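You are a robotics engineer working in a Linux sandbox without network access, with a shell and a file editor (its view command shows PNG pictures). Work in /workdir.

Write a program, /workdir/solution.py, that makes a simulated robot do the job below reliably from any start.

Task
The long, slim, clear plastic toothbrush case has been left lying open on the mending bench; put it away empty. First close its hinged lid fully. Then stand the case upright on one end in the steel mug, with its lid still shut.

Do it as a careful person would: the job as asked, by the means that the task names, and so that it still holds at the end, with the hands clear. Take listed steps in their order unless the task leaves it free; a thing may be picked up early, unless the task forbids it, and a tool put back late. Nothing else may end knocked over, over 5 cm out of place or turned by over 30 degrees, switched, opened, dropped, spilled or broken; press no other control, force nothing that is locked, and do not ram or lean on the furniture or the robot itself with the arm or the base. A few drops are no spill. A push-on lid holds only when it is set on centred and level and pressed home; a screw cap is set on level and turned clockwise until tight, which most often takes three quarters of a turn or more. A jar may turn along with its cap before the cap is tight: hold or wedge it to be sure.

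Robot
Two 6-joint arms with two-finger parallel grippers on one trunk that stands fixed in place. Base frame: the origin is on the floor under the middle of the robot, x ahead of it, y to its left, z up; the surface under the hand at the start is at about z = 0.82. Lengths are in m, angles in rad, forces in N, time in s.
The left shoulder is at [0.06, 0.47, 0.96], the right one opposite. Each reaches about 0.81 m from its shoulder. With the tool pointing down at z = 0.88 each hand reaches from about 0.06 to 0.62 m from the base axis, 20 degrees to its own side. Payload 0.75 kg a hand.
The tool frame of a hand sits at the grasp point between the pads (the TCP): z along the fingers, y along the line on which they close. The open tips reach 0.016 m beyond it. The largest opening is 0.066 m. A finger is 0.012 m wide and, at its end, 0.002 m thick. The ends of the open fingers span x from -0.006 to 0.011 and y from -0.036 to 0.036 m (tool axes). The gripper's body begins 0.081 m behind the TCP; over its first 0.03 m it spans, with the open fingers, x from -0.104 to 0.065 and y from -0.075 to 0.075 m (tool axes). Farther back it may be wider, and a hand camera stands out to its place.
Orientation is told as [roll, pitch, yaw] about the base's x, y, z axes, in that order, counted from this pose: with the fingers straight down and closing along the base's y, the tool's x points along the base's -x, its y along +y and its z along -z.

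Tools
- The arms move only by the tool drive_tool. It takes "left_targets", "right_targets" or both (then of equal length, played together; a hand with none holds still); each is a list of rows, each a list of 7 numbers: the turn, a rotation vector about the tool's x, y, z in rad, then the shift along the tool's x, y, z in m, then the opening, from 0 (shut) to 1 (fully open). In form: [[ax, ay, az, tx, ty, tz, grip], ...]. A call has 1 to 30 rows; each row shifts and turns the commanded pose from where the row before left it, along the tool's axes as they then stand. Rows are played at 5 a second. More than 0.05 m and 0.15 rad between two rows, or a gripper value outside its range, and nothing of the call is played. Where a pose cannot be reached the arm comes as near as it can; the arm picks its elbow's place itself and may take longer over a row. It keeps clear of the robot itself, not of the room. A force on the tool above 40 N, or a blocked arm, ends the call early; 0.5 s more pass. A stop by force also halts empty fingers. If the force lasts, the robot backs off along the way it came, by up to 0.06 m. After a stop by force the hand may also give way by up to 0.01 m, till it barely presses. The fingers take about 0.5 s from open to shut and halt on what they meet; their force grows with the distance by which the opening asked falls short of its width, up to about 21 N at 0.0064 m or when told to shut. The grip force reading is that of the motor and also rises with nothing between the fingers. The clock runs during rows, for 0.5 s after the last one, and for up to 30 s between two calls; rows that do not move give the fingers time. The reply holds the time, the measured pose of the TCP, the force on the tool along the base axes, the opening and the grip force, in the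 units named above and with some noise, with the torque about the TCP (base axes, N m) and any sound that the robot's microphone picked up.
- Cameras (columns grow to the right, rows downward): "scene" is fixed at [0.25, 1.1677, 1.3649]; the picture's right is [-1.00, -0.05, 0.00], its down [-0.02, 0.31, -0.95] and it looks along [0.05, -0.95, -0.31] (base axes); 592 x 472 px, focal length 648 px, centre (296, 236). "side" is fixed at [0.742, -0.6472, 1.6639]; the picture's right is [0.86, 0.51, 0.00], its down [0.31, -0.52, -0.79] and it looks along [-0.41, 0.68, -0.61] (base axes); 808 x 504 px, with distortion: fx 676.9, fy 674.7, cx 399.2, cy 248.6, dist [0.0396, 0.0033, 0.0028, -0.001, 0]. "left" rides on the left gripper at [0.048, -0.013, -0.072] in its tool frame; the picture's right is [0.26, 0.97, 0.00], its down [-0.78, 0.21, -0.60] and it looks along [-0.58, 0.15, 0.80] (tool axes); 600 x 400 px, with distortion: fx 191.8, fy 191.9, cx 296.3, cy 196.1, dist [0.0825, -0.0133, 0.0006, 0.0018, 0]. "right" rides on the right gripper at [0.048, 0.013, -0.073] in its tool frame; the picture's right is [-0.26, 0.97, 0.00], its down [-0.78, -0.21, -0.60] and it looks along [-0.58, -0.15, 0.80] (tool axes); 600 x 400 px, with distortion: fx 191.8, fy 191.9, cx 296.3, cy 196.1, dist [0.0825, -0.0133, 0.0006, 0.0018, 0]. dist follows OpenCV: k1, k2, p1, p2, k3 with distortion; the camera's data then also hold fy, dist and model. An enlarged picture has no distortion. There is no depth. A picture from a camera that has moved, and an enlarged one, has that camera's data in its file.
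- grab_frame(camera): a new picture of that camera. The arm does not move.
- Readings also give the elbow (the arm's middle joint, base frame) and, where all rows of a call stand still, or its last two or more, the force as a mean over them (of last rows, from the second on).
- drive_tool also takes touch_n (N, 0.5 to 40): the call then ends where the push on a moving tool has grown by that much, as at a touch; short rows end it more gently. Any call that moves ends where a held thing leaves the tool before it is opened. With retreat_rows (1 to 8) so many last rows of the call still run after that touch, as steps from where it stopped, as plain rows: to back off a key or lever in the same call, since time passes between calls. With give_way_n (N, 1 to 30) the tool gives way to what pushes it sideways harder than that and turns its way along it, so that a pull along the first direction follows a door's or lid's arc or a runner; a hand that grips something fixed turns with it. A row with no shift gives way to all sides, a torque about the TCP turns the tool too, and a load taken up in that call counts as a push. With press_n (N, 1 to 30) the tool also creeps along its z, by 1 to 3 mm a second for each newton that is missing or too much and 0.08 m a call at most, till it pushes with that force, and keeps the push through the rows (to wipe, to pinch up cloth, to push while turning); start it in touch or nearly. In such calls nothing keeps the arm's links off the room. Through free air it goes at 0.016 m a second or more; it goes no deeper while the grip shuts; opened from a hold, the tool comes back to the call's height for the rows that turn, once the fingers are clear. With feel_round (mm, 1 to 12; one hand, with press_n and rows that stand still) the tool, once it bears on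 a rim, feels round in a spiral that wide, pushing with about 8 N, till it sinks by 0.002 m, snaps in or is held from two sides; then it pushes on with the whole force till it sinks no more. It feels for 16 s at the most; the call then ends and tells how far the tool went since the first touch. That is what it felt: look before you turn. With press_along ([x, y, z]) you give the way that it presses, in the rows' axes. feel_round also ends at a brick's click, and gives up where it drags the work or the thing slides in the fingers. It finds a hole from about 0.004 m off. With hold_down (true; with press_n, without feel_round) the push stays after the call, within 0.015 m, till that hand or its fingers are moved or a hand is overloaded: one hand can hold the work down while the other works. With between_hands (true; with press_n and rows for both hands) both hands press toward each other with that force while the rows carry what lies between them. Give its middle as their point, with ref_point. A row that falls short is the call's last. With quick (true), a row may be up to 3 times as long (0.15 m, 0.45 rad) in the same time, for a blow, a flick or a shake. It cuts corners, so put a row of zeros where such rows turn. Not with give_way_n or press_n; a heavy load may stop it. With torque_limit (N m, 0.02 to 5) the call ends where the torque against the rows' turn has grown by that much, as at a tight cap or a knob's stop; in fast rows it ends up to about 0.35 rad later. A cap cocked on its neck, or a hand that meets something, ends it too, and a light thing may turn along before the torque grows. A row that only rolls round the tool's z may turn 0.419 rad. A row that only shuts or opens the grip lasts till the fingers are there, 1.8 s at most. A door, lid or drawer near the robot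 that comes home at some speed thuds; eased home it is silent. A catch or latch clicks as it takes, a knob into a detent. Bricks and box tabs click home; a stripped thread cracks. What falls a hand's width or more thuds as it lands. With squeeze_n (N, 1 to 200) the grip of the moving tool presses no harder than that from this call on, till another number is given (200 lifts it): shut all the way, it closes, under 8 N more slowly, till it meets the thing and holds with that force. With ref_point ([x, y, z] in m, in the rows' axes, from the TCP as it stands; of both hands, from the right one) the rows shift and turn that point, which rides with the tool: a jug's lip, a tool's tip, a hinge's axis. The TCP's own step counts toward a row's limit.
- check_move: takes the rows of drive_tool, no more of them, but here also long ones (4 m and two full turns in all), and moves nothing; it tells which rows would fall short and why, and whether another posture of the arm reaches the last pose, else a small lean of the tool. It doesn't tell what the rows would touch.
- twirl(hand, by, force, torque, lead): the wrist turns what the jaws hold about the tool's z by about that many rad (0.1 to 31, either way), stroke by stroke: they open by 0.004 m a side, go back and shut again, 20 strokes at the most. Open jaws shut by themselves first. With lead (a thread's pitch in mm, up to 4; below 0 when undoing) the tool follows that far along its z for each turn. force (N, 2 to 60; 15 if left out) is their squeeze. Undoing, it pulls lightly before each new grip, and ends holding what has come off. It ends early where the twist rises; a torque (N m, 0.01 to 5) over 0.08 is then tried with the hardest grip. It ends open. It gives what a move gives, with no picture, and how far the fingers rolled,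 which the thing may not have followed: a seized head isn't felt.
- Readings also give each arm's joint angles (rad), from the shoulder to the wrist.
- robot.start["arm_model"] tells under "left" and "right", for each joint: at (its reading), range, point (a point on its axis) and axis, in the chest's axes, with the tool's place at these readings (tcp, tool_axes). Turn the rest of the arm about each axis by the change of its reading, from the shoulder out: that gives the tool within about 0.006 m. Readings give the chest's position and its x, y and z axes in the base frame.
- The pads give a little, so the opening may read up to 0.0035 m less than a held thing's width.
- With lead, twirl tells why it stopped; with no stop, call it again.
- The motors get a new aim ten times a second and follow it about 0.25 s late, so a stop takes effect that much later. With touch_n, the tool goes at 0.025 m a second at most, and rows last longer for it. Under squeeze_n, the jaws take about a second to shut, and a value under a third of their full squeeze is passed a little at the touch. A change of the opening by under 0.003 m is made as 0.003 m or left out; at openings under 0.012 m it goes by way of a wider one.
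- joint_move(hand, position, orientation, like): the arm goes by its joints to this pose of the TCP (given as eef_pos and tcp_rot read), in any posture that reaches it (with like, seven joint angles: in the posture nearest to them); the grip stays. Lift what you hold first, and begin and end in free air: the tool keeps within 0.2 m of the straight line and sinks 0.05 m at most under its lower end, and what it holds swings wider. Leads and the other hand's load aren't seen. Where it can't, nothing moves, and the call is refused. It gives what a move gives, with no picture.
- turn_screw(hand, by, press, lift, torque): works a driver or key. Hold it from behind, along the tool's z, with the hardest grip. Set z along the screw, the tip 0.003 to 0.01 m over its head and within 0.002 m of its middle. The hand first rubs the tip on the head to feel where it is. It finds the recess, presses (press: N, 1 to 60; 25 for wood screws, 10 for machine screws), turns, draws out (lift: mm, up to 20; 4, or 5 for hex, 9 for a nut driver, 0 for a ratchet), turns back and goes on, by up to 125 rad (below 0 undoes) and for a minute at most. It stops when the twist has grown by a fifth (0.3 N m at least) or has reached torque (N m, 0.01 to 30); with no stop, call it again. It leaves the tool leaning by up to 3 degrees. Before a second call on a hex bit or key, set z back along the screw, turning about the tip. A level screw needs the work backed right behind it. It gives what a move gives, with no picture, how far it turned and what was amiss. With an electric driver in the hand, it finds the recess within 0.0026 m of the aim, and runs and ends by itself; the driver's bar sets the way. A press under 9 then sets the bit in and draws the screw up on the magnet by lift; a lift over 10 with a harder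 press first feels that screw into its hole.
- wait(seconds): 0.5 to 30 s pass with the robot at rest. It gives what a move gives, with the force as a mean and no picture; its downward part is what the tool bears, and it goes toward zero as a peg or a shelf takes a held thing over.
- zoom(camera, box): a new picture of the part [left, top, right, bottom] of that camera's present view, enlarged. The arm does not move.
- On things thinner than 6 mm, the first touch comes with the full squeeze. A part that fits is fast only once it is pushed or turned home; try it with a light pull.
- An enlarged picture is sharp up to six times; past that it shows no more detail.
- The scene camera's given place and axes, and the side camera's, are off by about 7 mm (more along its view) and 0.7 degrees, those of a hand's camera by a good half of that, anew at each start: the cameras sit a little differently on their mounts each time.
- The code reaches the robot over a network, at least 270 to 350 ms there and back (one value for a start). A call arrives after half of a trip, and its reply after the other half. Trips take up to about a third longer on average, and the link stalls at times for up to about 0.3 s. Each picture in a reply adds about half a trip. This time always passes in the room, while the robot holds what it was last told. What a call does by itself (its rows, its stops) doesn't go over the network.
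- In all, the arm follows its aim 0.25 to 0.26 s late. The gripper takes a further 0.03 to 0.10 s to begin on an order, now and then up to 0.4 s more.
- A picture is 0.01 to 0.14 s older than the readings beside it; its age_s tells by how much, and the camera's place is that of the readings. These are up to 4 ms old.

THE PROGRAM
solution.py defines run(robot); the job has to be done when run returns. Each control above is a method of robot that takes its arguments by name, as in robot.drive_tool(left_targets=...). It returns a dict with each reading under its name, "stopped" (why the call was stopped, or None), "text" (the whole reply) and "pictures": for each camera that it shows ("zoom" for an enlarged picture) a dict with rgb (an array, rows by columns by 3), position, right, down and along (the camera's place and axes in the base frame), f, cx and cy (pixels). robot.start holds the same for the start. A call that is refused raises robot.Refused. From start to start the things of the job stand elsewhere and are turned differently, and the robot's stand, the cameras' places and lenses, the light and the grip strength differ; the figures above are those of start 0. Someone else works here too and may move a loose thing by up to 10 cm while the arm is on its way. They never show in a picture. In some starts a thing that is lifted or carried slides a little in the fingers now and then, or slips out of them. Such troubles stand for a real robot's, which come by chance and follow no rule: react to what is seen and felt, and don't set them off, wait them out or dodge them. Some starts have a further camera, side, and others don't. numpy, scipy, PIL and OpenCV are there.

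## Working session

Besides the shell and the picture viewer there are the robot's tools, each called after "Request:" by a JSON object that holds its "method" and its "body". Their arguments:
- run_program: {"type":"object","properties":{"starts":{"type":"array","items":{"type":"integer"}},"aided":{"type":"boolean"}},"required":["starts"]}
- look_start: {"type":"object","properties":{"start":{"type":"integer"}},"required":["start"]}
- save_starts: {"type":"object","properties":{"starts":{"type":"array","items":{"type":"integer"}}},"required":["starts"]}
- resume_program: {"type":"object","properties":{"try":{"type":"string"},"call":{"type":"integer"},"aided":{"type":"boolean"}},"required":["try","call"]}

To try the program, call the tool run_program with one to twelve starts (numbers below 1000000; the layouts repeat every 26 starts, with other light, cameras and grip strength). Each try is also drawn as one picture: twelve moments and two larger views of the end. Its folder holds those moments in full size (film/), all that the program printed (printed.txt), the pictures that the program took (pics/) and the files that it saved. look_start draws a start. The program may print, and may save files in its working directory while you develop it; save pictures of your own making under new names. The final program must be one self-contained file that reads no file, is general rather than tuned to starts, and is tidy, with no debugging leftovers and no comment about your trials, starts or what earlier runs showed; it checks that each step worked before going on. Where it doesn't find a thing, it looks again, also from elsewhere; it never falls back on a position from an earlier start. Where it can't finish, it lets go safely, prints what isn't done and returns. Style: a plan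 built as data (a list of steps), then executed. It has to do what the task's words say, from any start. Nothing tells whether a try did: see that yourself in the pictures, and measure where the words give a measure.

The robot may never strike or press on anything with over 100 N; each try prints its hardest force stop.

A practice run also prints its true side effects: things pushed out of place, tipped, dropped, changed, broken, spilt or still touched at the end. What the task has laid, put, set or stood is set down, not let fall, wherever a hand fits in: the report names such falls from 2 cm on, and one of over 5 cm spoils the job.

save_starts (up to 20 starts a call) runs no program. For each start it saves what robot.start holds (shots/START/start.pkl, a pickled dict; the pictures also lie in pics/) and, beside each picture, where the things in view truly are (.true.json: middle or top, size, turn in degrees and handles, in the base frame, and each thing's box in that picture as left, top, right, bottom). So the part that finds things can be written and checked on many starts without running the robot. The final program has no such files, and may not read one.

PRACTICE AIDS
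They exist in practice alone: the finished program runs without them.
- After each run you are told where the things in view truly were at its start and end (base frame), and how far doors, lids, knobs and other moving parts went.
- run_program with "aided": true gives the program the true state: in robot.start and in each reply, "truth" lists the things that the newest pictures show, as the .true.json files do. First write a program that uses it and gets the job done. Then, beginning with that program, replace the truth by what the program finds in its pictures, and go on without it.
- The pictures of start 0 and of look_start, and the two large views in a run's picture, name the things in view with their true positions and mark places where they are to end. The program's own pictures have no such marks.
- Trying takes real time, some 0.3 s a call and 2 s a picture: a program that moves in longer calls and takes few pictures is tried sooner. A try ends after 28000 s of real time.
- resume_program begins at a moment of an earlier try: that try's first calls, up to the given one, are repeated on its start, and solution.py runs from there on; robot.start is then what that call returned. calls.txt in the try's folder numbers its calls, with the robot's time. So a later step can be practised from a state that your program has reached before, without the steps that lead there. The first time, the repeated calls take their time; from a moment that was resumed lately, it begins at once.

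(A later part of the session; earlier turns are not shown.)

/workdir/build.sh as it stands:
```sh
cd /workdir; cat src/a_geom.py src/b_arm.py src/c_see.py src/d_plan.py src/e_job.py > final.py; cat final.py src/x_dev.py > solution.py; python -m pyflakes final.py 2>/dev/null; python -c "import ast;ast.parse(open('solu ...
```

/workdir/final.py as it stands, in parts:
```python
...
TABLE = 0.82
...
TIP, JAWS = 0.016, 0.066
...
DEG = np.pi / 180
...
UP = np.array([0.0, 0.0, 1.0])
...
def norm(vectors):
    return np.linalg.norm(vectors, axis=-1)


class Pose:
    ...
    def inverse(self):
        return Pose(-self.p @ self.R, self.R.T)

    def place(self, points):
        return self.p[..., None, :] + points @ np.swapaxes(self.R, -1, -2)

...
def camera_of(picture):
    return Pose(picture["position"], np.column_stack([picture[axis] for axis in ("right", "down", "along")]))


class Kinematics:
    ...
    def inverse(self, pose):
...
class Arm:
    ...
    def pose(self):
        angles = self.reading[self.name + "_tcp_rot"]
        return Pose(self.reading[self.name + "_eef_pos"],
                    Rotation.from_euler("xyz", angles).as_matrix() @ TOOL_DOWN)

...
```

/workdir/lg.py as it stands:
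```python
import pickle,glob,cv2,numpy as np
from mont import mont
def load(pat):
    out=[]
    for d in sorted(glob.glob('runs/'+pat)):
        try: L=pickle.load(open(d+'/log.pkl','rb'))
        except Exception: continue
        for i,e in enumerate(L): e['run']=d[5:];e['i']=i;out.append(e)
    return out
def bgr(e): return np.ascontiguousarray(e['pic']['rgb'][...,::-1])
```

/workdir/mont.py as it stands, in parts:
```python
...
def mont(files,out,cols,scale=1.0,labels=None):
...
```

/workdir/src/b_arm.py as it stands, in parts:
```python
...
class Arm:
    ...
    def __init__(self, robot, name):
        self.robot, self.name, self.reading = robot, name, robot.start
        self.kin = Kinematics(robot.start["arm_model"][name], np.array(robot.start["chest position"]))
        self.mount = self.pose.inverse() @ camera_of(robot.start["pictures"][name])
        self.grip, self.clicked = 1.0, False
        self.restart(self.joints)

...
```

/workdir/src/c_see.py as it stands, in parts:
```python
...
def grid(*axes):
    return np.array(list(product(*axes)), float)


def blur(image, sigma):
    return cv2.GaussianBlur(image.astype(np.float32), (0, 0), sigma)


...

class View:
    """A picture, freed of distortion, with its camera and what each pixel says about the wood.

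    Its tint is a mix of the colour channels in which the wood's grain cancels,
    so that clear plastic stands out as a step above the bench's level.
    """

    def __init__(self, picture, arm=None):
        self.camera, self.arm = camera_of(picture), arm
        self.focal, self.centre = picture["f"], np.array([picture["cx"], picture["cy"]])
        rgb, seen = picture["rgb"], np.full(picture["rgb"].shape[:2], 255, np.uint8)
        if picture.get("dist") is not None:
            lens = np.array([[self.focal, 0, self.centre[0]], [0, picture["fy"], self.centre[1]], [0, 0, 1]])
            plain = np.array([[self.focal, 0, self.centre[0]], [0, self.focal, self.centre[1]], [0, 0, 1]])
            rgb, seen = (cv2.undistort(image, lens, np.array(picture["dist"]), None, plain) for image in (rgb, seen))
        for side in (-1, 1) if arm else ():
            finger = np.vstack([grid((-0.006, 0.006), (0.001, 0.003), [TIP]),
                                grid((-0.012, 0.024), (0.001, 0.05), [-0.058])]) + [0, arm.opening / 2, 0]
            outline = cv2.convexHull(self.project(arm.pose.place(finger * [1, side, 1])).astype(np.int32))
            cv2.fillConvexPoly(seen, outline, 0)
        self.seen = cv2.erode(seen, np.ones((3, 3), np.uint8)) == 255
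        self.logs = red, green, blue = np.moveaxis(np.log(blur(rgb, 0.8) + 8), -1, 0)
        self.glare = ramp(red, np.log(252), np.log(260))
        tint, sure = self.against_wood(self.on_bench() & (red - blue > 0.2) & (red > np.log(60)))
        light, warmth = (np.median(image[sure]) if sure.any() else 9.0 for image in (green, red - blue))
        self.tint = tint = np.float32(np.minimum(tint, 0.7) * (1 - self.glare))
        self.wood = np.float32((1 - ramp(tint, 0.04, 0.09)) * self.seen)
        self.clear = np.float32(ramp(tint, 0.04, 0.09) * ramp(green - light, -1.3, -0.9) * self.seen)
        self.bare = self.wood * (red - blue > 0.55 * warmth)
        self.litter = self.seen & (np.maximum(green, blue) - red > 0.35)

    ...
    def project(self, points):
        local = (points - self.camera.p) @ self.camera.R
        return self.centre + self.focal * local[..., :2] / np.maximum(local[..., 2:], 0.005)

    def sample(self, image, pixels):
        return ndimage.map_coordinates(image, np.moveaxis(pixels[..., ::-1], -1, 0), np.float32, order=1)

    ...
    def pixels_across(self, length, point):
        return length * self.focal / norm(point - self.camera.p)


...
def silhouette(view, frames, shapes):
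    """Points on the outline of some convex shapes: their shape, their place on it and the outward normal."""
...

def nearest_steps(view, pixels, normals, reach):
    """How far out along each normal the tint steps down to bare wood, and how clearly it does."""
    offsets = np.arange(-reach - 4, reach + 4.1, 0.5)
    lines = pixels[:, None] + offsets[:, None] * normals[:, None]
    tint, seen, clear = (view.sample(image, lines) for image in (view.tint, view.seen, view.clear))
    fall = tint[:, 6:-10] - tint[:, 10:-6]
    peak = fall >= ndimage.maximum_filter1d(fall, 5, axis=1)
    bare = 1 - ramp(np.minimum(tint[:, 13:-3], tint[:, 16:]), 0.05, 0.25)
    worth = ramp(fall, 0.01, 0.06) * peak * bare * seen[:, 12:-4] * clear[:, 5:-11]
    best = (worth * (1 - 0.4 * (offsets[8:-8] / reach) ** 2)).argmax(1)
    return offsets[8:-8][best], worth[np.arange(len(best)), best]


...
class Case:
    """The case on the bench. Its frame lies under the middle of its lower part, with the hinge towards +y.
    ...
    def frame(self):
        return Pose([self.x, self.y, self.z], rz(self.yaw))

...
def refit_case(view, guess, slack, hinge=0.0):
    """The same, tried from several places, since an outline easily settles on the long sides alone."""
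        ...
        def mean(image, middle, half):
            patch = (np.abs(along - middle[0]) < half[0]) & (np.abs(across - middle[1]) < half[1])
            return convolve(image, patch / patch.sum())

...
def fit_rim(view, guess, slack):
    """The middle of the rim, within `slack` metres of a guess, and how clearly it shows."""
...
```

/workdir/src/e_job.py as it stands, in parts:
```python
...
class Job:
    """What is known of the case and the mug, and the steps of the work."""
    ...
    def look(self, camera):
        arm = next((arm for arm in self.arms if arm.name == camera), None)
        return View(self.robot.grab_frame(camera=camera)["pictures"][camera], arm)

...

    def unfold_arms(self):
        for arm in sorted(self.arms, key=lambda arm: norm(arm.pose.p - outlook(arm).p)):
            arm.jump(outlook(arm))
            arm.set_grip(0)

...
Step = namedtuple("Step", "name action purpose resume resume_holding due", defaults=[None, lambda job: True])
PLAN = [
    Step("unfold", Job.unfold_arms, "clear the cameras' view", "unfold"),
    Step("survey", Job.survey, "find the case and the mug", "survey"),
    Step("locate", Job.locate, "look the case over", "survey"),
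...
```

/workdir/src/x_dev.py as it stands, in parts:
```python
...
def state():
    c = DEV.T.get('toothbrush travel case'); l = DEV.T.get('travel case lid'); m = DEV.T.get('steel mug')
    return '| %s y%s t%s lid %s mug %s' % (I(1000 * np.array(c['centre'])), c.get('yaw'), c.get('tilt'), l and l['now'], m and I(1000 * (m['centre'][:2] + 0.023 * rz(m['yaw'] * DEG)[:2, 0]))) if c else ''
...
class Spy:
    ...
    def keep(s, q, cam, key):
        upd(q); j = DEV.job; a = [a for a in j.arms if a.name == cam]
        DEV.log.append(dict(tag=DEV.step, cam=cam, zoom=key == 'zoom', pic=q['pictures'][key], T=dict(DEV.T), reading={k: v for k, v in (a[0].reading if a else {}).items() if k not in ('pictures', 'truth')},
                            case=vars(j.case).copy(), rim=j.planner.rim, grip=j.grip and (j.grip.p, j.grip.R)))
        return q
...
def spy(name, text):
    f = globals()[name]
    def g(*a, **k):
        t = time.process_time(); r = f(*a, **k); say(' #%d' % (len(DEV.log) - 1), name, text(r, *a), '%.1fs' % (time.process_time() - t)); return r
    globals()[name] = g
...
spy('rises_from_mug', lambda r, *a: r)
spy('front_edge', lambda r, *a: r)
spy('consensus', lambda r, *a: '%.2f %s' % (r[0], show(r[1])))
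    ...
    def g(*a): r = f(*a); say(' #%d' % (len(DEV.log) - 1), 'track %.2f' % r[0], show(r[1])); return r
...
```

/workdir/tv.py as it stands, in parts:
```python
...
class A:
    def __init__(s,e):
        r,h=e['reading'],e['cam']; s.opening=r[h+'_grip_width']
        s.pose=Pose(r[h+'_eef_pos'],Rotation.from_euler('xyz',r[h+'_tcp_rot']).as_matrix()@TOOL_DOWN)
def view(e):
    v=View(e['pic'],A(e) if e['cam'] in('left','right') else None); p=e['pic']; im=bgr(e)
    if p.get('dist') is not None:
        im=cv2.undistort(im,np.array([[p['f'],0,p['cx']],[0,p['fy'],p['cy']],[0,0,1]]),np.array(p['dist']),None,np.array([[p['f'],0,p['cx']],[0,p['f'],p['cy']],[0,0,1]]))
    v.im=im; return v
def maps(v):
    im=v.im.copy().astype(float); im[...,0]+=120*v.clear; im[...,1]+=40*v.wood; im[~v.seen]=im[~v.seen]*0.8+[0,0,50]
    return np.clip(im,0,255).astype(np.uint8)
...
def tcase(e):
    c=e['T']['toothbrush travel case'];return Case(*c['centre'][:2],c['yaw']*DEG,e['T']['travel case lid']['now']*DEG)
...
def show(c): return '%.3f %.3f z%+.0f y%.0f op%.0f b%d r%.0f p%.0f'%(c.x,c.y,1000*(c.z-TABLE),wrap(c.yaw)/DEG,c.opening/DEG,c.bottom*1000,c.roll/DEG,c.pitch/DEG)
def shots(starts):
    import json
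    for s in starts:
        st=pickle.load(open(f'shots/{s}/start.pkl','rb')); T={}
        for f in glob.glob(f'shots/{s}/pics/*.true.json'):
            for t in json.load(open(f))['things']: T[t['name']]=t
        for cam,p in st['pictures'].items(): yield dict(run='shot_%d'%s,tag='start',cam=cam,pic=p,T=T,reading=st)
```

View /workdir/v/a.png

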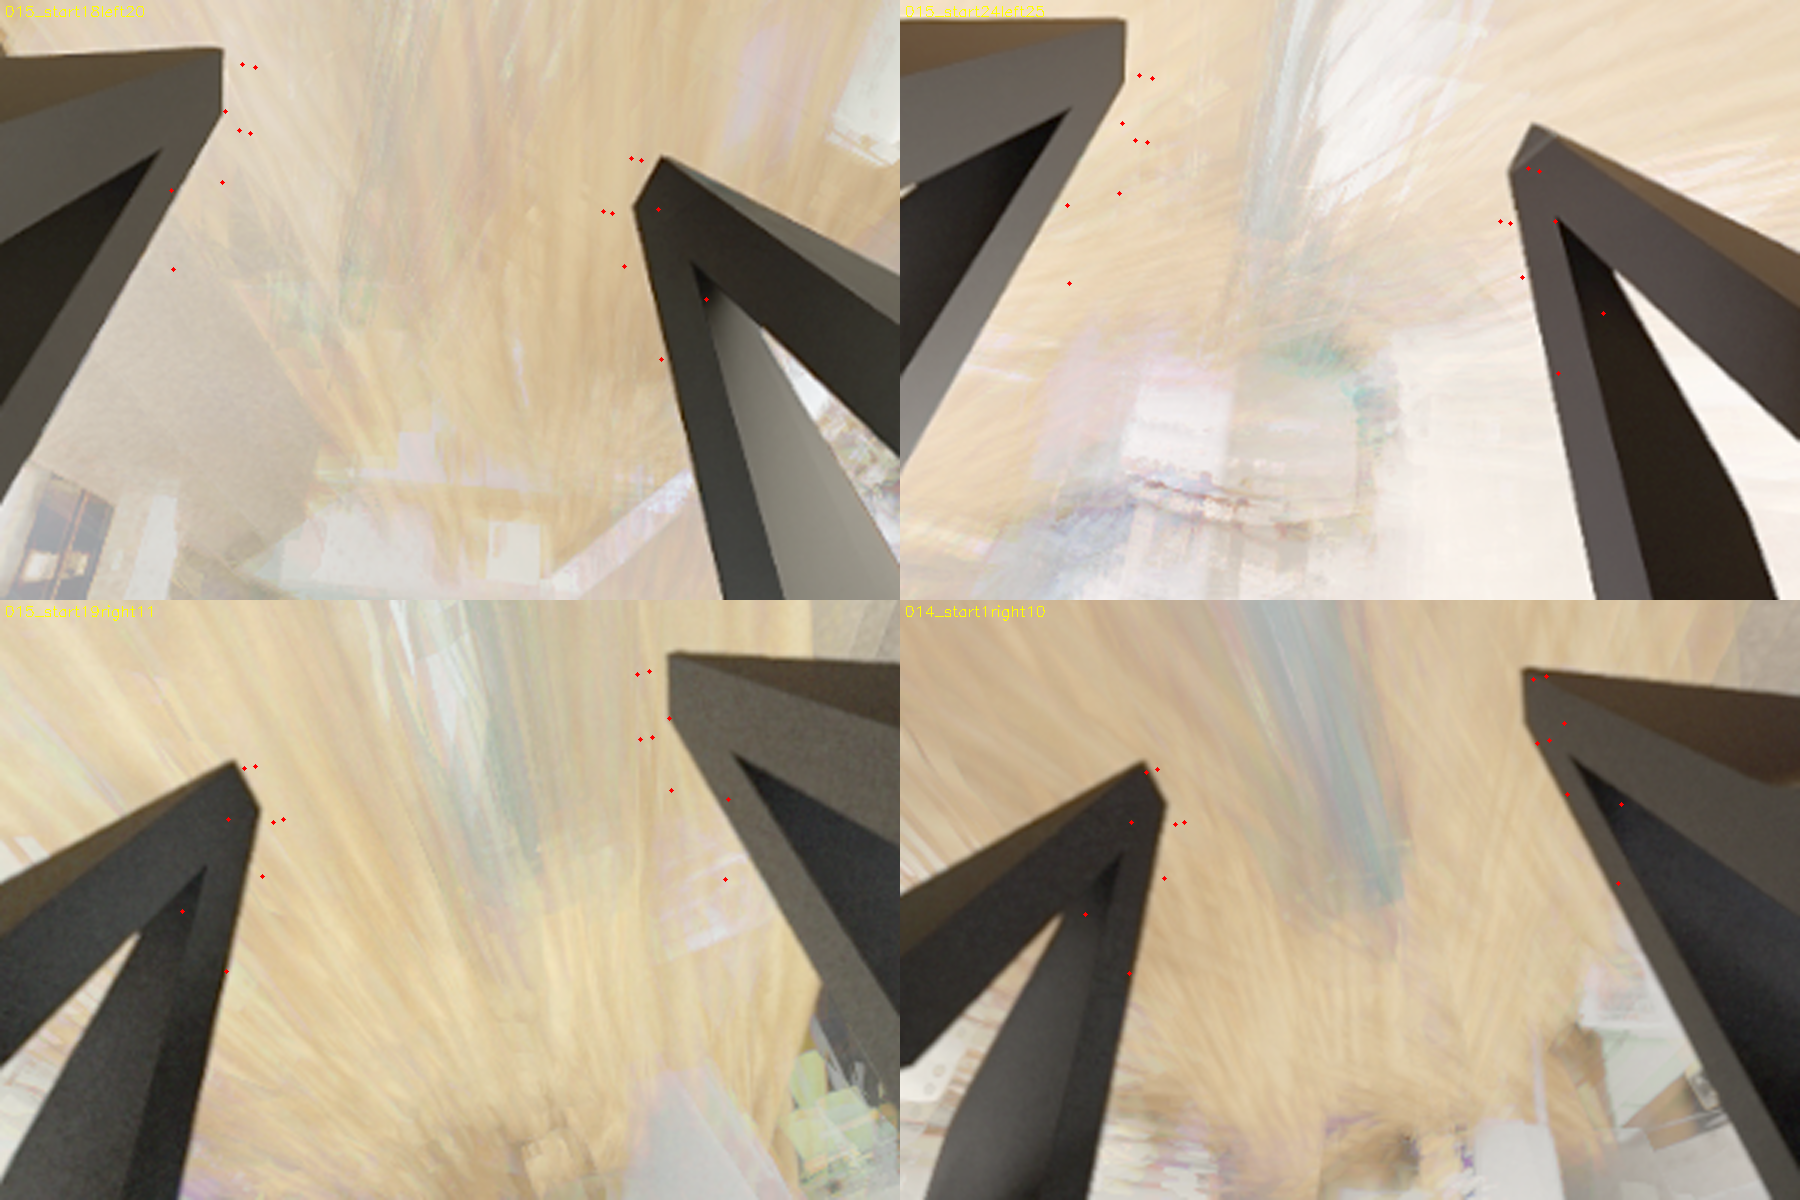

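```bash
cd /workdir; cat > cal.py <<'E'
from tv import *
from scipy.optimize import minimize
S=[e for e in shots(range(0,40)) if e['cam'] in('left','right')]
V=[]
for e in S:
    v=view(e); v.light=np.float32(np.exp(v.logs).mean(0)); 
    for k in('logs','tint','wood','clear','bare','litter','glare'): delattr(v,k)
    V.append(v)
def fingers(w,P):
    a,b,c,t=P
    f=np.vstack([grid((-0.006,0.006),(0,t),[TIP]),grid((-a,b),(0,c),[-0.024])])+[0,w/2,0]
    return [f*[1,s,1] for s in(-1,1)]
def outline(v,P):
    part,pts,n=silhouette(v,[v.arm.pose]*2,fingers(v.arm.opening,P)); k=pts[:,2]>-0.0235
    return v.arm.pose.place(pts[k]),n[k]
def score(v,w,n,shifts,k):
    px=v.project(w-shifts[:,None]); return np.tanh((v.sample(v.light,px+k*n)-v.sample(v.light,px-k*n))/60).mean(1)
def cal(v,P,best=None):
    w,n=outline(v,P); r=np.arange(-8,9)
    if best is None:
        sh=grid(r,r,np.arange(-11,12))*0.002@v.camera.R.T; best=sh[score(v,w,n,sh,3).argmax()]
    for st in(0.0008,0.0003):
        sh=best+grid(r[5:-5],r[5:-5],r[4:-4])*st@v.camera.R.T; s=score(v,w,n,sh,1); best=sh[s.argmax()]
    return best,s.max()
if __name__=='__main__':
    P=np.array([0.009,0.016,0.026,0.002]); B=[cal(v,P)[0] for v in V]
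    for it in range(3):
        def f(x):
            return -np.mean([cal(v,x/1000,b)[1] for v,b in zip(V[:24:2]+V[1:24:2],B[:24:2]+B[1:24:2])])
        r=minimize(f,P*1000,method='Nelder-Mead',options=dict(maxfev=40,initial_simplex=P*1000+np.vstack([np.zeros(4),np.diag([2,3,3,0.7])/(1+it)])))
        P=r.x/1000; R=[cal(v,P) for v in V]; B=[b for b,s in R]
        L=np.array([b@v.camera.R for b,v in zip(B,V)])*1000
        print(P*1000,r.fun,'mean',L.mean(0),'sd',L.std(0),'max',abs(L).max(0),'score',np.percentile([s for b,s in R],[0,10,50]))
    ims=[]
    for i in np.argsort([s for b,s in R])[[0,1,2,3,4,5,20,40,60]]:
        v=V[i]; w,n=outline(v,P); im=cv2.resize(v.im[100:340,120:480],None,fx=1.6,fy=1.6)
        for p in v.project(w-B[i]): cv2.circle(im,tuple(int(t) for t in((p-[120,100]+.5)*1.6)),1,(0,0,255),-1)
        ims.append(im)
    mont(ims,'v/a.png',3,1,[str(i) for i in range(9)])
E
time python cal.py
```

```text
[10.165 13.639 20.98   2.984] -0.6727850437164307 mean [0.039 0.85  3.566] sd [2.345 2.534 4.573] max [ 8.601  7.499 17.199] score [0.433 0.571 0.717]
[ 9.495 12.551 20.823  0.36 ] -0.7026283740997314 mean [0.049 2.051 2.72 ] sd [2.32  2.52  4.436] max [ 7.7    8.5   15.299] score [0.447 0.579 0.74 ]
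[10.607 13.083 19.916  0.053] -0.7086737751960754 mean [0.034 1.827 3.164] sd [2.302 2.485 4.441] max [ 8.     8.3   15.099] score [0.456 0.583 0.748]
real	0m34.107s
user	0m32.724s
sys	0m1.979s
```

View /workdir/v/a.png

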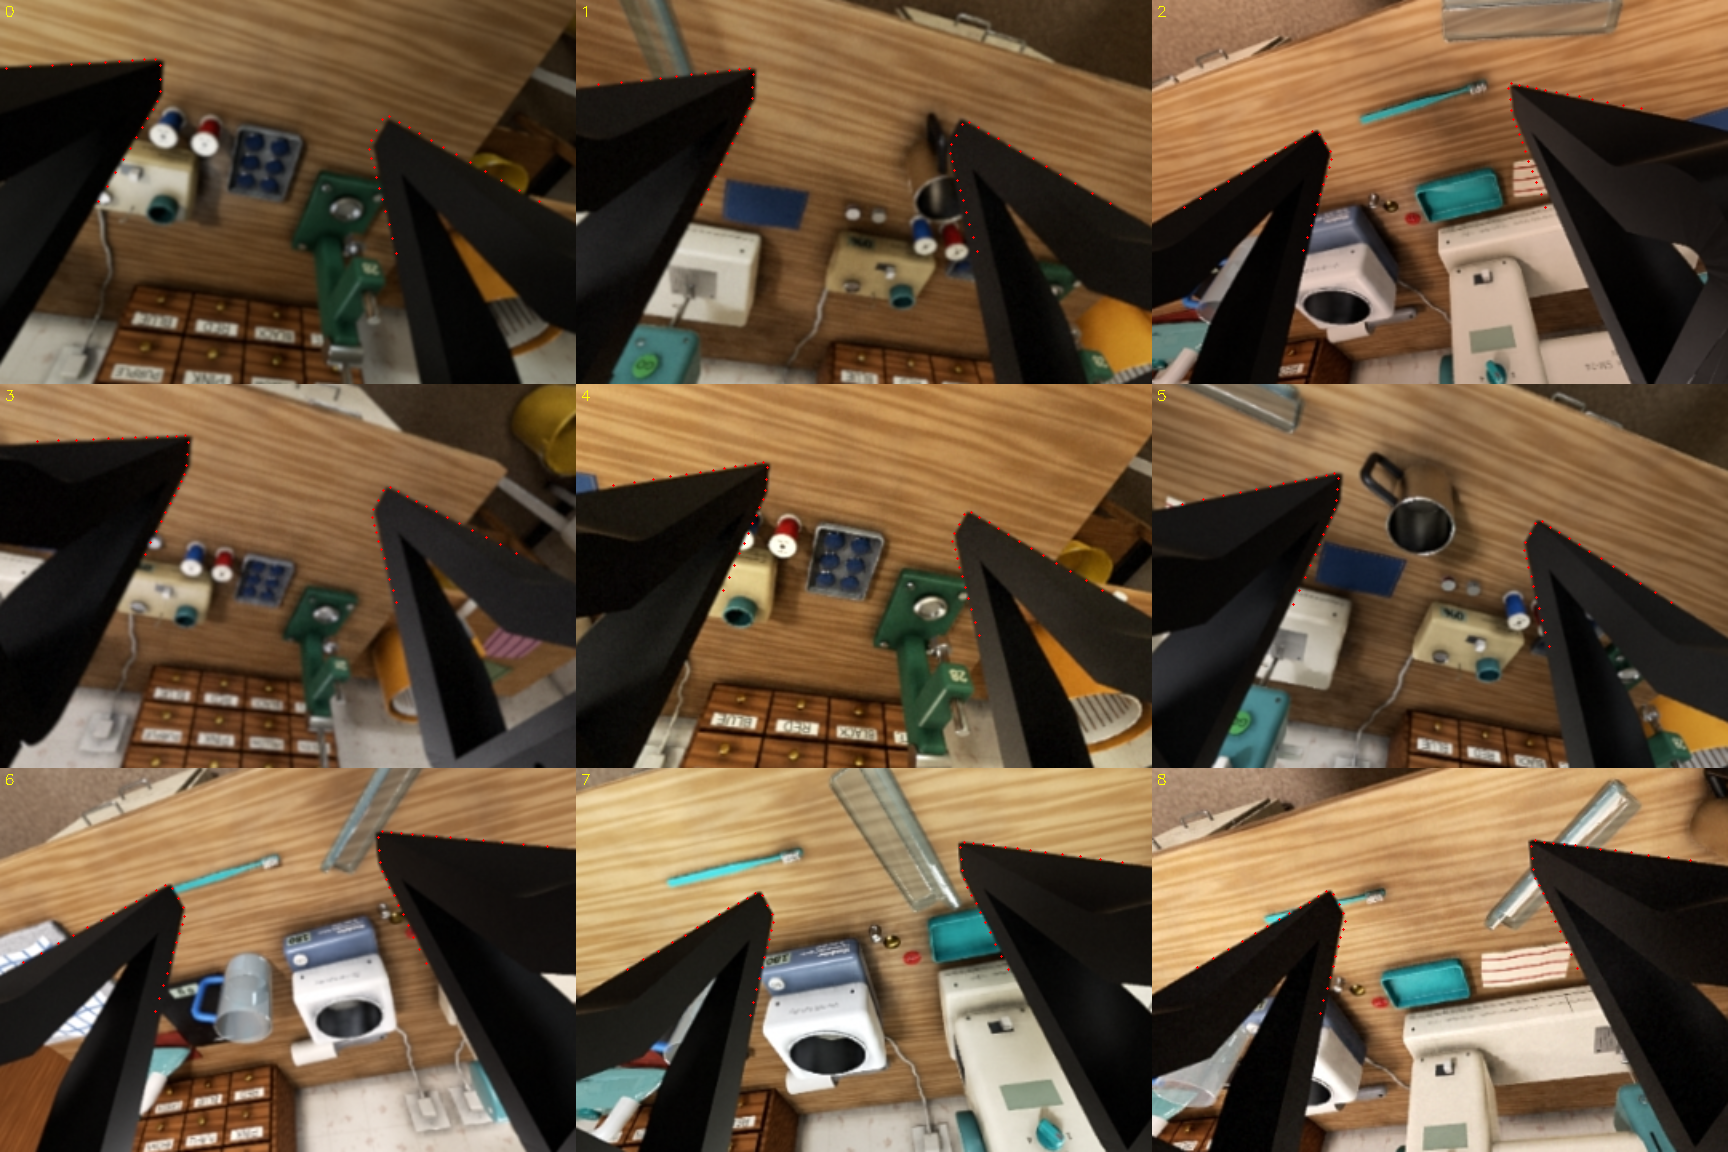

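```bash
cd /workdir; python - <<'E'
p='src/c_see.py'; s=open(p).read()
s=s.replace('''class View:
''','''def finger_shapes(opening):
    """The two fingers as wedges, in the tool's frame."""
    wedge = np.vstack([grid((-0.0035, 0.0085), [0.0005], [0.014]), grid((-0.0118, 0.0213), (0.0005, 0.0365), [-0.058])])
    return [(wedge + [0, opening / 2, 0]) * [1, side, 1] for side in (-1, 1)]


class View:
''')
s=s.replace('''        self.camera, self.arm = camera_of(picture), arm
''','''        self.camera, self.arm = camera_of(picture) + (arm.pose.R @ arm.skew if arm else 0), arm
''')
s=s.replace('''        for side in (-1, 1) if arm else ():
            finger = np.vstack([grid((-0.006, 0.006), (0.001, 0.003), [TIP]),
                                grid((-0.012, 0.024), (0.001, 0.05), [-0.058])]) + [0, arm.opening / 2, 0]
            outline = cv2.convexHull(self.project(arm.pose.place(finger * [1, side, 1])).astype(np.int32))
            cv2.fillConvexPoly(seen, outline, 0)
        self.seen = cv2.erode(seen, np.ones((3, 3), np.uint8)) == 255
''','''        for finger in finger_shapes(arm.opening) if arm else ():
            cv2.fillConvexPoly(seen, cv2.convexHull(self.project(arm.pose.place(finger)).round().astype(np.int32)), 0)
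        self.seen = cv2.erode(seen, np.ones((5, 5), np.uint8)) == 255
''')
s=s.replace('''def nearest_steps(''','''def mounting_error(view):
    """How far a hand's camera sits from its stated place, along the tool's axes, by where the dark fingers show."""
    tool, light, error = view.arm.pose, np.exp(view.logs).mean(0), np.zeros(3)
    _, points, normals = silhouette(view, [tool, tool], finger_shapes(view.arm.opening))
    points, normals = tool.place(points[points[:, 2] > -0.026]), normals[points[:, 2] > -0.026]
    for step, count, gap in ((0.002, 10, 3), (0.0008, 4, 1), (0.0003, 3, 1)):
        errors = error + step * grid(*[range(-count, count + 1)] * 3)
        pixels = view.project(points - errors[:, None])
        contrast = view.sample(light, pixels + gap * normals) - view.sample(light, pixels - gap * normals)
        error = errors[np.tanh(contrast / 60).mean(1).argmax()]
    return error @ tool.R


def nearest_steps(''')
open(p,'w').write(s)
p='tv.py'; s=open(p).read()
s=s.replace("s.opening=r[h+'_grip_width']","s.opening=r[h+'_grip_width']; s.skew=e.get('skew',np.zeros(3))")
open(p,'w').write(s)
E
cat > cal2.py <<'E'
from tv import *
t=time.time(); L=[];T=[]
for e in shots(range(0,40)):
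    if e['cam'] in('left','right'):
        v=view(e); m=mounting_error(v)*1000; L.append(v.arm.pose.R@m@v.camera.R*[1 if e['cam']=='left' else -1,1,1]); T.append(m*[1,1 if e['cam']=='left' else -1,1])
L=np.array(L); print(L.mean(0),L.std(0),abs(L).max(0),np.mean(T,0),time.time()-t)
for d in sorted(glob.glob('runs/01[345]*')):
    E=load(d[5:]); s=int(d.split('start')[1]); out=''
    for e in shots([s]):
        if e['cam'] in('left','right'):
            v=view(e); m=mounting_error(v)*1000; O=[x for x in E if x['cam']==e['cam'] and not x['zoom'] and A(x).opening>0.064][:5]
            o=np.array([mounting_error(view(x))*1000-m for x in O]).reshape(-1,3)
            out+=' %s cam %s dev %s'%(e['cam'][0],np.round(v.arm.pose.R@m@v.camera.R),np.round(norm(o),1))
    print(d[5:],out)
E
python cal2.py
```

```text
[ 0.379  1.404 -1.496] [2.333 2.503 4.541] [ 8.025  8.007 11.209] [-0.13   0.426 -2.038] 7.165126085281372
013_start1  r cam [ 1.  0. -3.] dev [1.6 0.6 1.4 1.  1.1] l cam [-2.  3.  4.] dev [1.6 2.3 1.5 1.5 1.7]
013_start10  r cam [ 0. -1. -3.] dev [0.9 1.1 1.  0.7 0.9] l cam [-1.  1. -3.] dev []
013_start3  r cam [ 1.  5. -8.] dev [1.3 1.  2.  1.4 0.7] l cam [ 1.  1. -1.] dev []
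013_start4  r cam [ 8. -3. -8.] dev [1.5 2.  2.  1.8 2.4] l cam [0. 4. 2.] dev [3.  2.  2.2 2.7 2.8]
013_start5  r cam [2. 0. 5.] dev [1.6 0.7 0.6 1.2 0.8] l cam [ 2.  1. -9.] dev [1.6 0.5 2.2 1.8 1.7]
013_start6  r cam [-3. -1. -3.] dev [0.8 2.5 2.3 2.2 1.6] l cam [ 3.  5. -8.] dev [1.6 1.6 0.7 0.9 1.4]
013_start7  r cam [1. 1. 5.] dev [1.  1.2 0.8 0.9 0.6] l cam [ 1.  1. -2.] dev [1.2 2.1 1.5 1.8 1.5]
013_start8  r cam [-2.  4. -6.] dev [0.7 0.6 0.7 0.6 0.9] l cam [-1.  5. -6.] dev []
014_start1  r cam [ 1.  0. -3.] dev [1.  1.1 0.6 1.3 1. ] l cam [-2.  3.  4.] dev [1.9 2.2 2.1 2.9 2.1]
014_start14  r cam [-2. -0. -2.] dev [1.9 1.9 2.  0.7 1.7] l cam [3. 3. 8.] dev []
014_start15  r cam [ 0.  2. -2.] dev [] l cam [3. 3. 3.] dev [0.9 3.  3.2 2.6 3.8]
014_start16  r cam [-2. -0.  1.] dev [1.3 0.5 0.8 0.6 0.6] l cam [ 2. -2. -3.] dev [2.3 1.4 1.2 1.7 1.2]
014_start3  r cam [ 1.  5. -8.] dev [0.8 0.5 0.8 1.1 1.1] l cam [ 1.  1. -1.] dev [2.9 2.9 3.  3.3 2.1]
014_start4  r cam [ 8. -3. -8.] dev [0.8 2.  1.8 2.1 2.1] l cam [0. 4. 2.] dev [3.  2.5 2.3 2.4 2.9]
015_start17  r cam [1. 1. 9.] dev [0.7 1.4 1.1 1.1 1.7] l cam [ 1.  2. -3.] dev [2.3 1.8 1.1 1.6 3.3]
015_start18  r cam [-0.  5. -1.] dev [0.9 0.6 0.8 1.  0.8] l cam [-0.  1. 11.] dev [3.1 2.6 2.4 2.7 2.6]
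015_start19  r cam [-2.  0.  8.] dev [1.3 0.9 0.4 1.  0.8] l cam [-2.  3.  8.] dev [1.7 1.7 2.  2.1 2.5]
015_start20  r cam [-6.  2. -3.] dev [0.7 0.7 0.3 0.6 0.5] l cam [-3.  2. -4.] dev [2.5 2.2 2.3 2.2 2.5]
015_start21  r cam [ 2.  7. -3.] dev [1.  1.8 0.8 1.1 1.1] l cam [ 2.  3. -4.] dev []
015_start22  r cam [3. 1. 1.] dev [1.6 5.5 0.9 0.8 1.5] l cam [-0. -3.  0.] dev [3.4 3.  2.7 2.5 3. ]
015_start23  r cam [ 1. -4. -0.] dev [1.2 0.9 1.5 0.8 1. ] l cam [ 3.  3. -2.] dev [1.9 1.9 2.  1.4 1.8]
015_start24  r cam [-4.  1. -6.] dev [] l cam [1. 8. 3.] dev [1.3 1.5 1.5 1.5 1.3]
015_start25  r cam [-5.  3.  0.] dev [0.6 1.5 1.4 1.  1.1] l cam [-1.  2. -4.] dev []
```

```bash
cd /workdir; cat > cal3.py <<'E'
from tv import *
from scipy.optimize import least_squares
import tv
V=[];G=[]
for d in sorted(glob.glob('runs/01[345]*')):
    E=load(d[5:])
    for cam in('left','right'):
        O=[x for x in E if x['cam']==cam and not x['zoom'] and A(x).opening>0.064]
        if len(O)<5: continue
        W=[view(x) for x in O[:14]]; v=W[0]; v.light=blur(np.percentile([w.im.mean(2) for w in W],75,axis=0),0.6); v.m=mounting_error(v)
        for k in('logs','tint','wood','clear','bare','litter','glare'): delattr(v,k)
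        V.append(v)
print(len(V))
# measure edge points on each silhouette segment, then adjust shape and shifts together
def segs(P,w):
    x0,x1,y,z,a,yi,b,yo=P; out=[]
    for s in(-1,1):
        T0,T1,B0,B1=[np.array([X,s*(w/2+Y),Z]) for X,Y,Z in((x0,y,z),(x1,y,z),(a,yi,-0.058),(b,yo,-0.058))]
        out+=[T0+t*(T1-T0) for t in np.linspace(.25,.75,4)]+[T0+t*(B0-T0) for t in np.linspace(.04,.55,12)]+[T1+t*(B1-T1) for t in np.linspace(.08,.55,12)]
    return np.array(out)
P0=np.array([-0.0035,0.0085,0.0005,0.014,-0.0118,0.0005,0.0213,0.0365]); M=np.array([v.m for v in V]); P=P0
def px(v,P,m): return v.project(v.arm.pose.place(segs(P,v.arm.opening)-m))
for it in range(3):
    D=[]
    for v,m in zip(V,M):
        p=px(v,P,m); n=np.zeros_like(p)
        for a,b in((0,4),(4,16),(16,28),(28,32),(32,44),(44,56)):
            t=p[b-1]-p[a]; n[a:b]=t[::-1]*[1,-1]/norm(t)
        o=np.arange(-4,4.01,0.1); pr=v.sample(v.light,p[:,None]+o[:,None]*n[:,None]); g=np.abs(pr[:,10:]-pr[:,:-10]); g=np.maximum(g-0.6*g.max(1,keepdims=True),0)
        D.append((n,(n*p).sum(1)+(g*o[5:-5]).sum(1)/g.sum(1)))
    def res(x):
        P=x[:8]/1000; M=x[8:].reshape(-1,3)/1000
        r=[(n*px(v,P,m)).sum(1)-g for v,m,(n,g) in zip(V,M,D)]
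        sg=np.array([[1,1 if v.arm.pose.inverse().place(v.camera.p[None])[0,1]<0 else -1,1] for v in V])
        return np.r_[np.concatenate(r),(M*sg).mean(0)*1000*1.5,(x[:8]-P0*1000)*0.3]
    r=least_squares(res,np.r_[P,M.ravel()]*1000,loss='soft_l1',f_scale=0.5); P=r.x[:8]/1000; M=r.x[8:].reshape(-1,3)/1000
    R=r.fun[:-11].reshape(len(V),56); print(P*1000,'rms',np.sqrt((R**2).mean()),r.fun[-11:-8]/1.5)
print(np.round(R.mean(0),1))
E
time python cal3.py
```

```text
38
[ -0.914   9.515  -0.023  14.962 -22.771   5.245  23.383  34.155] rms 0.40271804466685224 [-0.079  0.009 -0.031]
[ -0.808   9.564  -0.064  14.855 -25.797   6.457  23.432  34.016] rms 0.4047604262775383 [-0.081  0.009 -0.031]
[ -0.799   9.572  -0.071  14.824 -25.868   6.486  23.437  33.985] rms 0.39865912915638 [-0.081  0.013 -0.041]
[-0.  -0.  -0.  -0.1  0.   0.   0.1  0.   0.   0.  -0.1  0.  -0.1 -0.  -0.1 -0.  -0.  -0.  -0.  -0.  -0.  -0.  -0.  -0.  -0.   0.  -0.   0.1 -0.  -0.   0.   0.   0.   0.1  0.   0.1  0.   0.   0.
 -0.  -0.  -0.  -0.1 -0.   0.1 -0.  -0.   0.   0.   0.   0.   0.   0.   0.  -0.  -0. ]
real	0m34.695s
user	0m37.845s
sys	0m2.517s
```

```bash
cd /workdir; python - <<'E'
p='src/c_see.py'; s=open(p).read()
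s=s.replace("grid((-0.0035, 0.0085), [0.0005], [0.014]), grid((-0.0118, 0.0213), (0.0005, 0.0365), [-0.058])","grid((-0.001, 0.0095), [0], [0.015]), grid((-0.026, 0.0235), (0.0065, 0.034), [-0.058])")
open(p,'w').write(s)
E
python cal2.py
```

```text
[ 0.401 -0.226 -0.364] [2.307 2.428 4.58 ] [ 7.939  6.096 12.334] [ 0.488  0.285 -0.157] 7.028125047683716
013_start1  r cam [ 1. -1. -2.] dev [1.9 0.8 1.4 1.3 1.2] l cam [-1.  1.  5.] dev [1.9 2.3 1.8 2.  2.3]
013_start10  r cam [ 0. -3. -2.] dev [0.9 1.  0.8 1.3 1. ] l cam [-1. -1. -2.] dev []
013_start3  r cam [ 1.  3. -7.] dev [1.5 0.7 2.3 1.6 0.6] l cam [ 1. -0.  0.] dev []
013_start4  r cam [ 7. -5. -4.] dev [2.  1.3 1.3 2.1 1.3] l cam [0. 2. 4.] dev [3.2 2.2 2.5 3.  3.2]
013_start5  r cam [ 2. -2.  7.] dev [1.7 1.1 1.4 1.2 1.1] l cam [ 2. -1. -8.] dev [2.6 1.1 2.2 1.7 1.6]
013_start6  r cam [-3. -2. -2.] dev [1.  2.3 1.6 1.3 0.9] l cam [ 3.  3. -6.] dev [1.2 0.9 0.7 0.5 1.5]
013_start7  r cam [ 1. -1.  6.] dev [0.9 1.6 0.7 0.8 0.8] l cam [ 1. -0. -1.] dev [1.1 2.  1.4 2.  1.9]
013_start8  r cam [-2.  2. -5.] dev [0.6 0.8 0.3 0.3 0.5] l cam [-1.  3. -5.] dev []
014_start1  r cam [ 1. -1. -2.] dev [1.5 1.3 0.8 1.4 1.3] l cam [-1.  1.  5.] dev [1.9 2.1 2.2 2.8 2.1]
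014_start14  r cam [-3. -2. -1.] dev [1.5 1.9 1.6 0.6 1.5] l cam [ 4.  1. 10.] dev []
014_start15  r cam [ 0. -0. -1.] dev [] l cam [3. 2. 4.] dev [0.8 2.8 3.1 2.4 3.4]
014_start16  r cam [-2. -1.  2.] dev [0.8 0.7 0.7 1.  0.3] l cam [ 2. -3. -2.] dev [2.4 1.3 1.6 2.  1.2]
014_start3  r cam [ 1.  3. -7.] dev [1.1 0.2 1.  1.  1.4] l cam [ 1. -0.  0.] dev [2.8 3.2 2.8 3.1 2.3]
014_start4  r cam [ 7. -5. -4.] dev [2.2 1.6 2.4 1.6 1.4] l cam [0. 2. 4.] dev [3.  1.9 2.4 2.6 4.8]
015_start17  r cam [ 1. -1. 10.] dev [0.8 1.2 1.3 1.1 1.8] l cam [ 0.  0. -1.] dev [2.2 1.6 1.2 1.6 3.7]
015_start18  r cam [-0.  3.  1.] dev [1.5 0.9 1.3 0.8 1. ] l cam [ 0. -0. 12.] dev [3.  2.  2.2 2.4 2.4]
015_start19  r cam [-2. -2. 10.] dev [1.2 1.1 0.8 1.1 1.4] l cam [-2.  2.  9.] dev [2.1 2.5 2.2 2.6 2.9]
015_start20  r cam [-6.  0. -1.] dev [0.8 0.7 0.3 0.6 0.6] l cam [-3.  0. -3.] dev [2.3 2.2 2.6 2.3 2.4]
015_start21  r cam [ 2.  5. -2.] dev [0.5 1.3 0.9 0.6 0.7] l cam [ 3.  1. -4.] dev []
015_start22  r cam [ 3. -1.  1.] dev [1.3 3.8 0.7 0.7 1.1] l cam [-0. -4.  1.] dev [2.5 2.3 2.2 2.6 3.1]
015_start23  r cam [ 1. -5.  1.] dev [1.5 0.6 1.7 0.8 1.1] l cam [ 3.  1. -1.] dev [1.7 1.6 1.6 1.6 1.6]
015_start24  r cam [-4. -1. -5.] dev [] l cam [1. 6. 4.] dev [1.5 1.8 1.7 1.8 1.6]
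015_start25  r cam [-5.  1.  2.] dev [0.5 1.1 1.7 0.8 1. ] l cam [-1.  0. -3.] dev []
```

```bash
cd /workdir; cat > cal4.py <<'E'
from tv import *
if len(sys.argv)>1: exec(open(sys.argv[1]).read())
D={'left':[],'right':[]}; S={'left':[],'right':[]}; mo={'left':[],'right':[]}
for d in sorted(glob.glob('runs/01[45]*')):
    E=load(d[5:]); s=int(d.split('start')[1])
    for e in shots([s]):
        if e['cam'] in('left','right'):
            v=view(e); m=mounting_error(v)*1000; O=[x for x in E if x['cam']==e['cam'] and not x['zoom'] and A(x).opening>0.064][:6]
            if not O: continue
            W=[view(x) for x in O]; o=np.array([mounting_error(w)*1000 for w in W])
            D[e['cam']].append(m-np.median(o,0)); S[e['cam']]+=list(o-np.median(o,0))
            mo[e['cam']].append(1000*((v.arm.pose.inverse()@v.camera).p-(W[1].arm.pose.inverse()@W[1].camera).p))
for k in D: print(k,np.mean(D[k],0),np.std(D[k],0),'later',np.std(S[k],0),np.abs(S[k]).max(0),'mount',np.mean(mo[k],0),np.std(mo[k],0))
E
python cal4.py
```

```text
left [-0.196 -0.123  0.278] [1.656 1.267 0.566] later [0.518 0.486 0.931] [1.881 1.921 5.053] mount [0.198 0.253 0.039] [1.562 1.128 0.606]
right [0.004 0.135 0.324] [0.679 0.346 0.427] later [0.398 0.383 0.592] [1.311 1.317 2.971] mount [ 0.133 -0.226 -0.31 ] [0.76  0.604 0.364]
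```

```bash
cd /workdir; python - <<'E'
p='src/b_arm.py'; s=open(p).read()
s=s.replace('''        self.mount = self.pose.inverse() @ camera_of(robot.start["pictures"][name])
''','''        self.mount, self.skew = self.pose.inverse() @ camera_of(robot.start["pictures"][name]), np.zeros(3)
''')
open(p,'w').write(s)
p='src/e_job.py'; s=open(p).read()
s=s.replace('''    def unfold_arms(self):''','''    def calibrate(self):
        reading = self.robot.wait(seconds=0.5)
        for arm in self.arms:
            arm.reading = reading
            arm.skew += mounting_error(self.look(arm.name))

    def unfold_arms(self):''')
s=s.replace('''PLAN = [
''','''PLAN = [
    Step("calibrate", Job.calibrate, "see how the hand cameras sit", "calibrate"),
''')
open(p,'w').write(s)
p='src/x_dev.py'; s=open(p).read()
s=s.replace("case=vars(j.case).copy(),","case=vars(j.case).copy(), skew=a[0].skew.copy() if a else np.zeros(3),")
s=s.replace("spy('front_edge',","spy('mounting_error', lambda r, *a: 1000 * r)\nspy('front_edge',")
open(p,'w').write(s)
E
cat > addskew.py <<'E'
from tv import *
for d in sorted(glob.glob('runs/01[2345]*')):
    L=pickle.load(open(d+'/log.pkl','rb'))
    if 'skew' in L[0]: continue
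    for cam in('left','right'):
        O=[x for x in L if x['cam']==cam and not x['zoom'] and A(x).opening>0.064][:5] or [e for e in shots([int(d.split('start')[1])]) if e['cam']==cam]
        m=np.median([mounting_error(view(x)) for x in O],0)
        for x in L:
            if x['cam']==cam: x['skew']=m
    for x in L: x.setdefault('skew',np.zeros(3))
    pickle.dump(L,open(d+'/log.pkl','wb'))
E
python addskew.py; cat > ev6.py <<'E'
from tv import *
from multiprocessing import Pool
def one(d):
    out=[]
    for e in load(d[5:]):
        if e['tag'] not in('fold','sweep','press','take','relay') or e['zoom'] or e['run']=='013_start3': continue
        c0=Case(**e['case']); t=tcase(e)
        if e['T']['toothbrush travel case'].get('tilt',0)>4 or (e['tag']=='take' and e['grip']): continue
        t=replace(t,yaw=t.yaw+np.pi*(np.cos(t.yaw-c0.yaw)<0))
        if norm((t.frame.p-c0.frame.p)[:2])>0.03: continue
        v=view(e); a,c=refit_case(v,replace(t,roll=c0.roll),0.014,8*DEG*(t.opening>0.02)); a,c=refit_case(v,c,0.014,8*DEG*(t.opening>0.02))
        out.append((e['run'],e['tag'],e['cam'][0],a,1000*(c.z-TABLE),(c.opening-t.opening)/DEG,c.roll/DEG))
    return out
if __name__=='__main__':
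    R=sum(Pool(2).map(one,sorted(glob.glob('runs/'+sys.argv[1]))),[])
    for r in sorted({r[0] for r in R}):
        print(r.ljust(12),' '.join('%s:%s'%(t,','.join('%.0f'%x[4] for x in R if x[:2]==(r,t))[-18:]) for t in('fold','sweep','press','take')))
    for t in('fold','sweep','press','take'):
        X=np.array([r[3:] for r in R if r[1]==t]); print(t,X.mean(0),X.std(0))
E
export OMP_NUM_THREADS=1 OPENBLAS_NUM_THREADS=1; python ev6.py '01[45]*'
```

```text
014_start1   fold:-6,-6,-5,-5,-5 sweep:-5,-6 press:-7,-4 take:8,9,8,9,9
014_start14  fold:-1,-3,-3,-4,-2,1 sweep:1,-1 press:-3,-1 take:-5,-4,-4,1
014_start15  fold:0,-3,-1,0,0,4 sweep:3,-3 press:-0,0,-1,1,1,-0 take:-4,-5,-3,-3,-1
014_start16  fold:8,8,2,0,-1,1,7,9,5 sweep:1,1,8,-0 press:,4,4,-3,1,4,5,-3,4 take:2,4,5,5
014_start3   fold:1,5,1,1,3 sweep:-4,0 press:3,-4 take:-10,-8,-7,-7
014_start4   fold:-2,-1,-1,-1,0 sweep:-3,-1 press:-2,-2 take:0,1,2,2
015_start17  fold:0,0,1,2,5 sweep:4,2 press:-1,1 take:1,4,5,6
015_start18  fold:-2,-2,-2,-3,-2,4 sweep:-1,-1,1,0,3,1,-0,3 press:1,2,1 take:8,9,8,7,8
015_start19  fold:-10,-10,-5,-9,-8,7 sweep:7,9 press:3,4 take:14,14,14,16
015_start20  fold:-4,0,-2,-4,4 sweep:5,-5 press:3,3,1 take:-3,-4,-3,-2,-1,-1
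015_start21  fold:-6,-12,-12,-12,10 sweep:8,5 press:6,2,2 take:1,3,2,2,3
015_start22  fold:-0,0,1,0,-4 sweep:-1,-6 press:-3,-3 take:3,3,3,3
015_start23  fold:1,2,2,2,-1 sweep:-1,5 press:4,3 take:2,-1,-0,-3,-2,-0,1
015_start24  fold:-2,-6,-5,-3,3 sweep:0,-3 press:-3,-0 take:,5,-12,-10,-9,7,-5
015_start25  fold:1,-1,1,0,5 sweep:0,-3 press:-2,1 take:-2,-1,1,-4,-2,-1,1
fold [ 0.858 -0.615  2.221  0.368] [0.123 4.738 3.756 1.947]
sweep [0.907 0.52  0.398 0.564] [0.132 3.803 3.569 2.378]
press [0.823 0.605 1.988 2.485] [0.175 2.776 5.219 4.064]
take [ 0.851  0.354  0.    -1.119] [0.129 6.14  0.    3.162]
```

```bash
cd /workdir; cat > v/x.py <<'E'
from tv import *
ims=[];lab=[]
for d,sel in (('015_start23',0),('015_start23',1),('015_start25',0),('015_start25',1)):
    L=load(d); idx=[i for i,e in enumerate(L) if e['tag']=='check']; idx=idx[:5] if sel==0 else idx[-5:]
    for i in idx:
        e=L[i]; v=view(e); cl,r=fit_rim(v,e['rim'],0.04); im=maps(v) if 0 else v.im.copy()
        for p in v.project(r+UP*np.linspace(0.02,0.09,8)[:,None]): cv2.circle(im,tuple(map(int,p)),1,(0,0,255),-1)
        c=v.project(e['rim']+0.04*UP); h=int(np.clip(v.pixels_across(0.12,e['rim']),30,200)); im=cv2.copyMakeBorder(im,400,400,400,400,0)
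        x,y=np.clip(c,-100,900).astype(int)+400; im=cv2.resize(im[y-h:y+h,x-h:x+h],(340,340),interpolation=cv2.INTER_CUBIC)
        ims.append(im); lab.append('%s %d %s %.2f'%(d[4:],i,e['cam'],cl))
mont(ims,'v/a.png',5,1,lab)
E
PYTHONPATH=. python v/x.py
```

```text
Traceback (most recent call last):
  File "/workdir/v/x.py", line 1, in <module>
    from tv import *
  File "/workdir/tv.py", line 1, in <module>
    from lg import *
  File "/workdir/lg.py", line 1, in <module>
    import pickle,glob,cv2,numpy as np
ModuleNotFoundError: No module named 'cv2'
```

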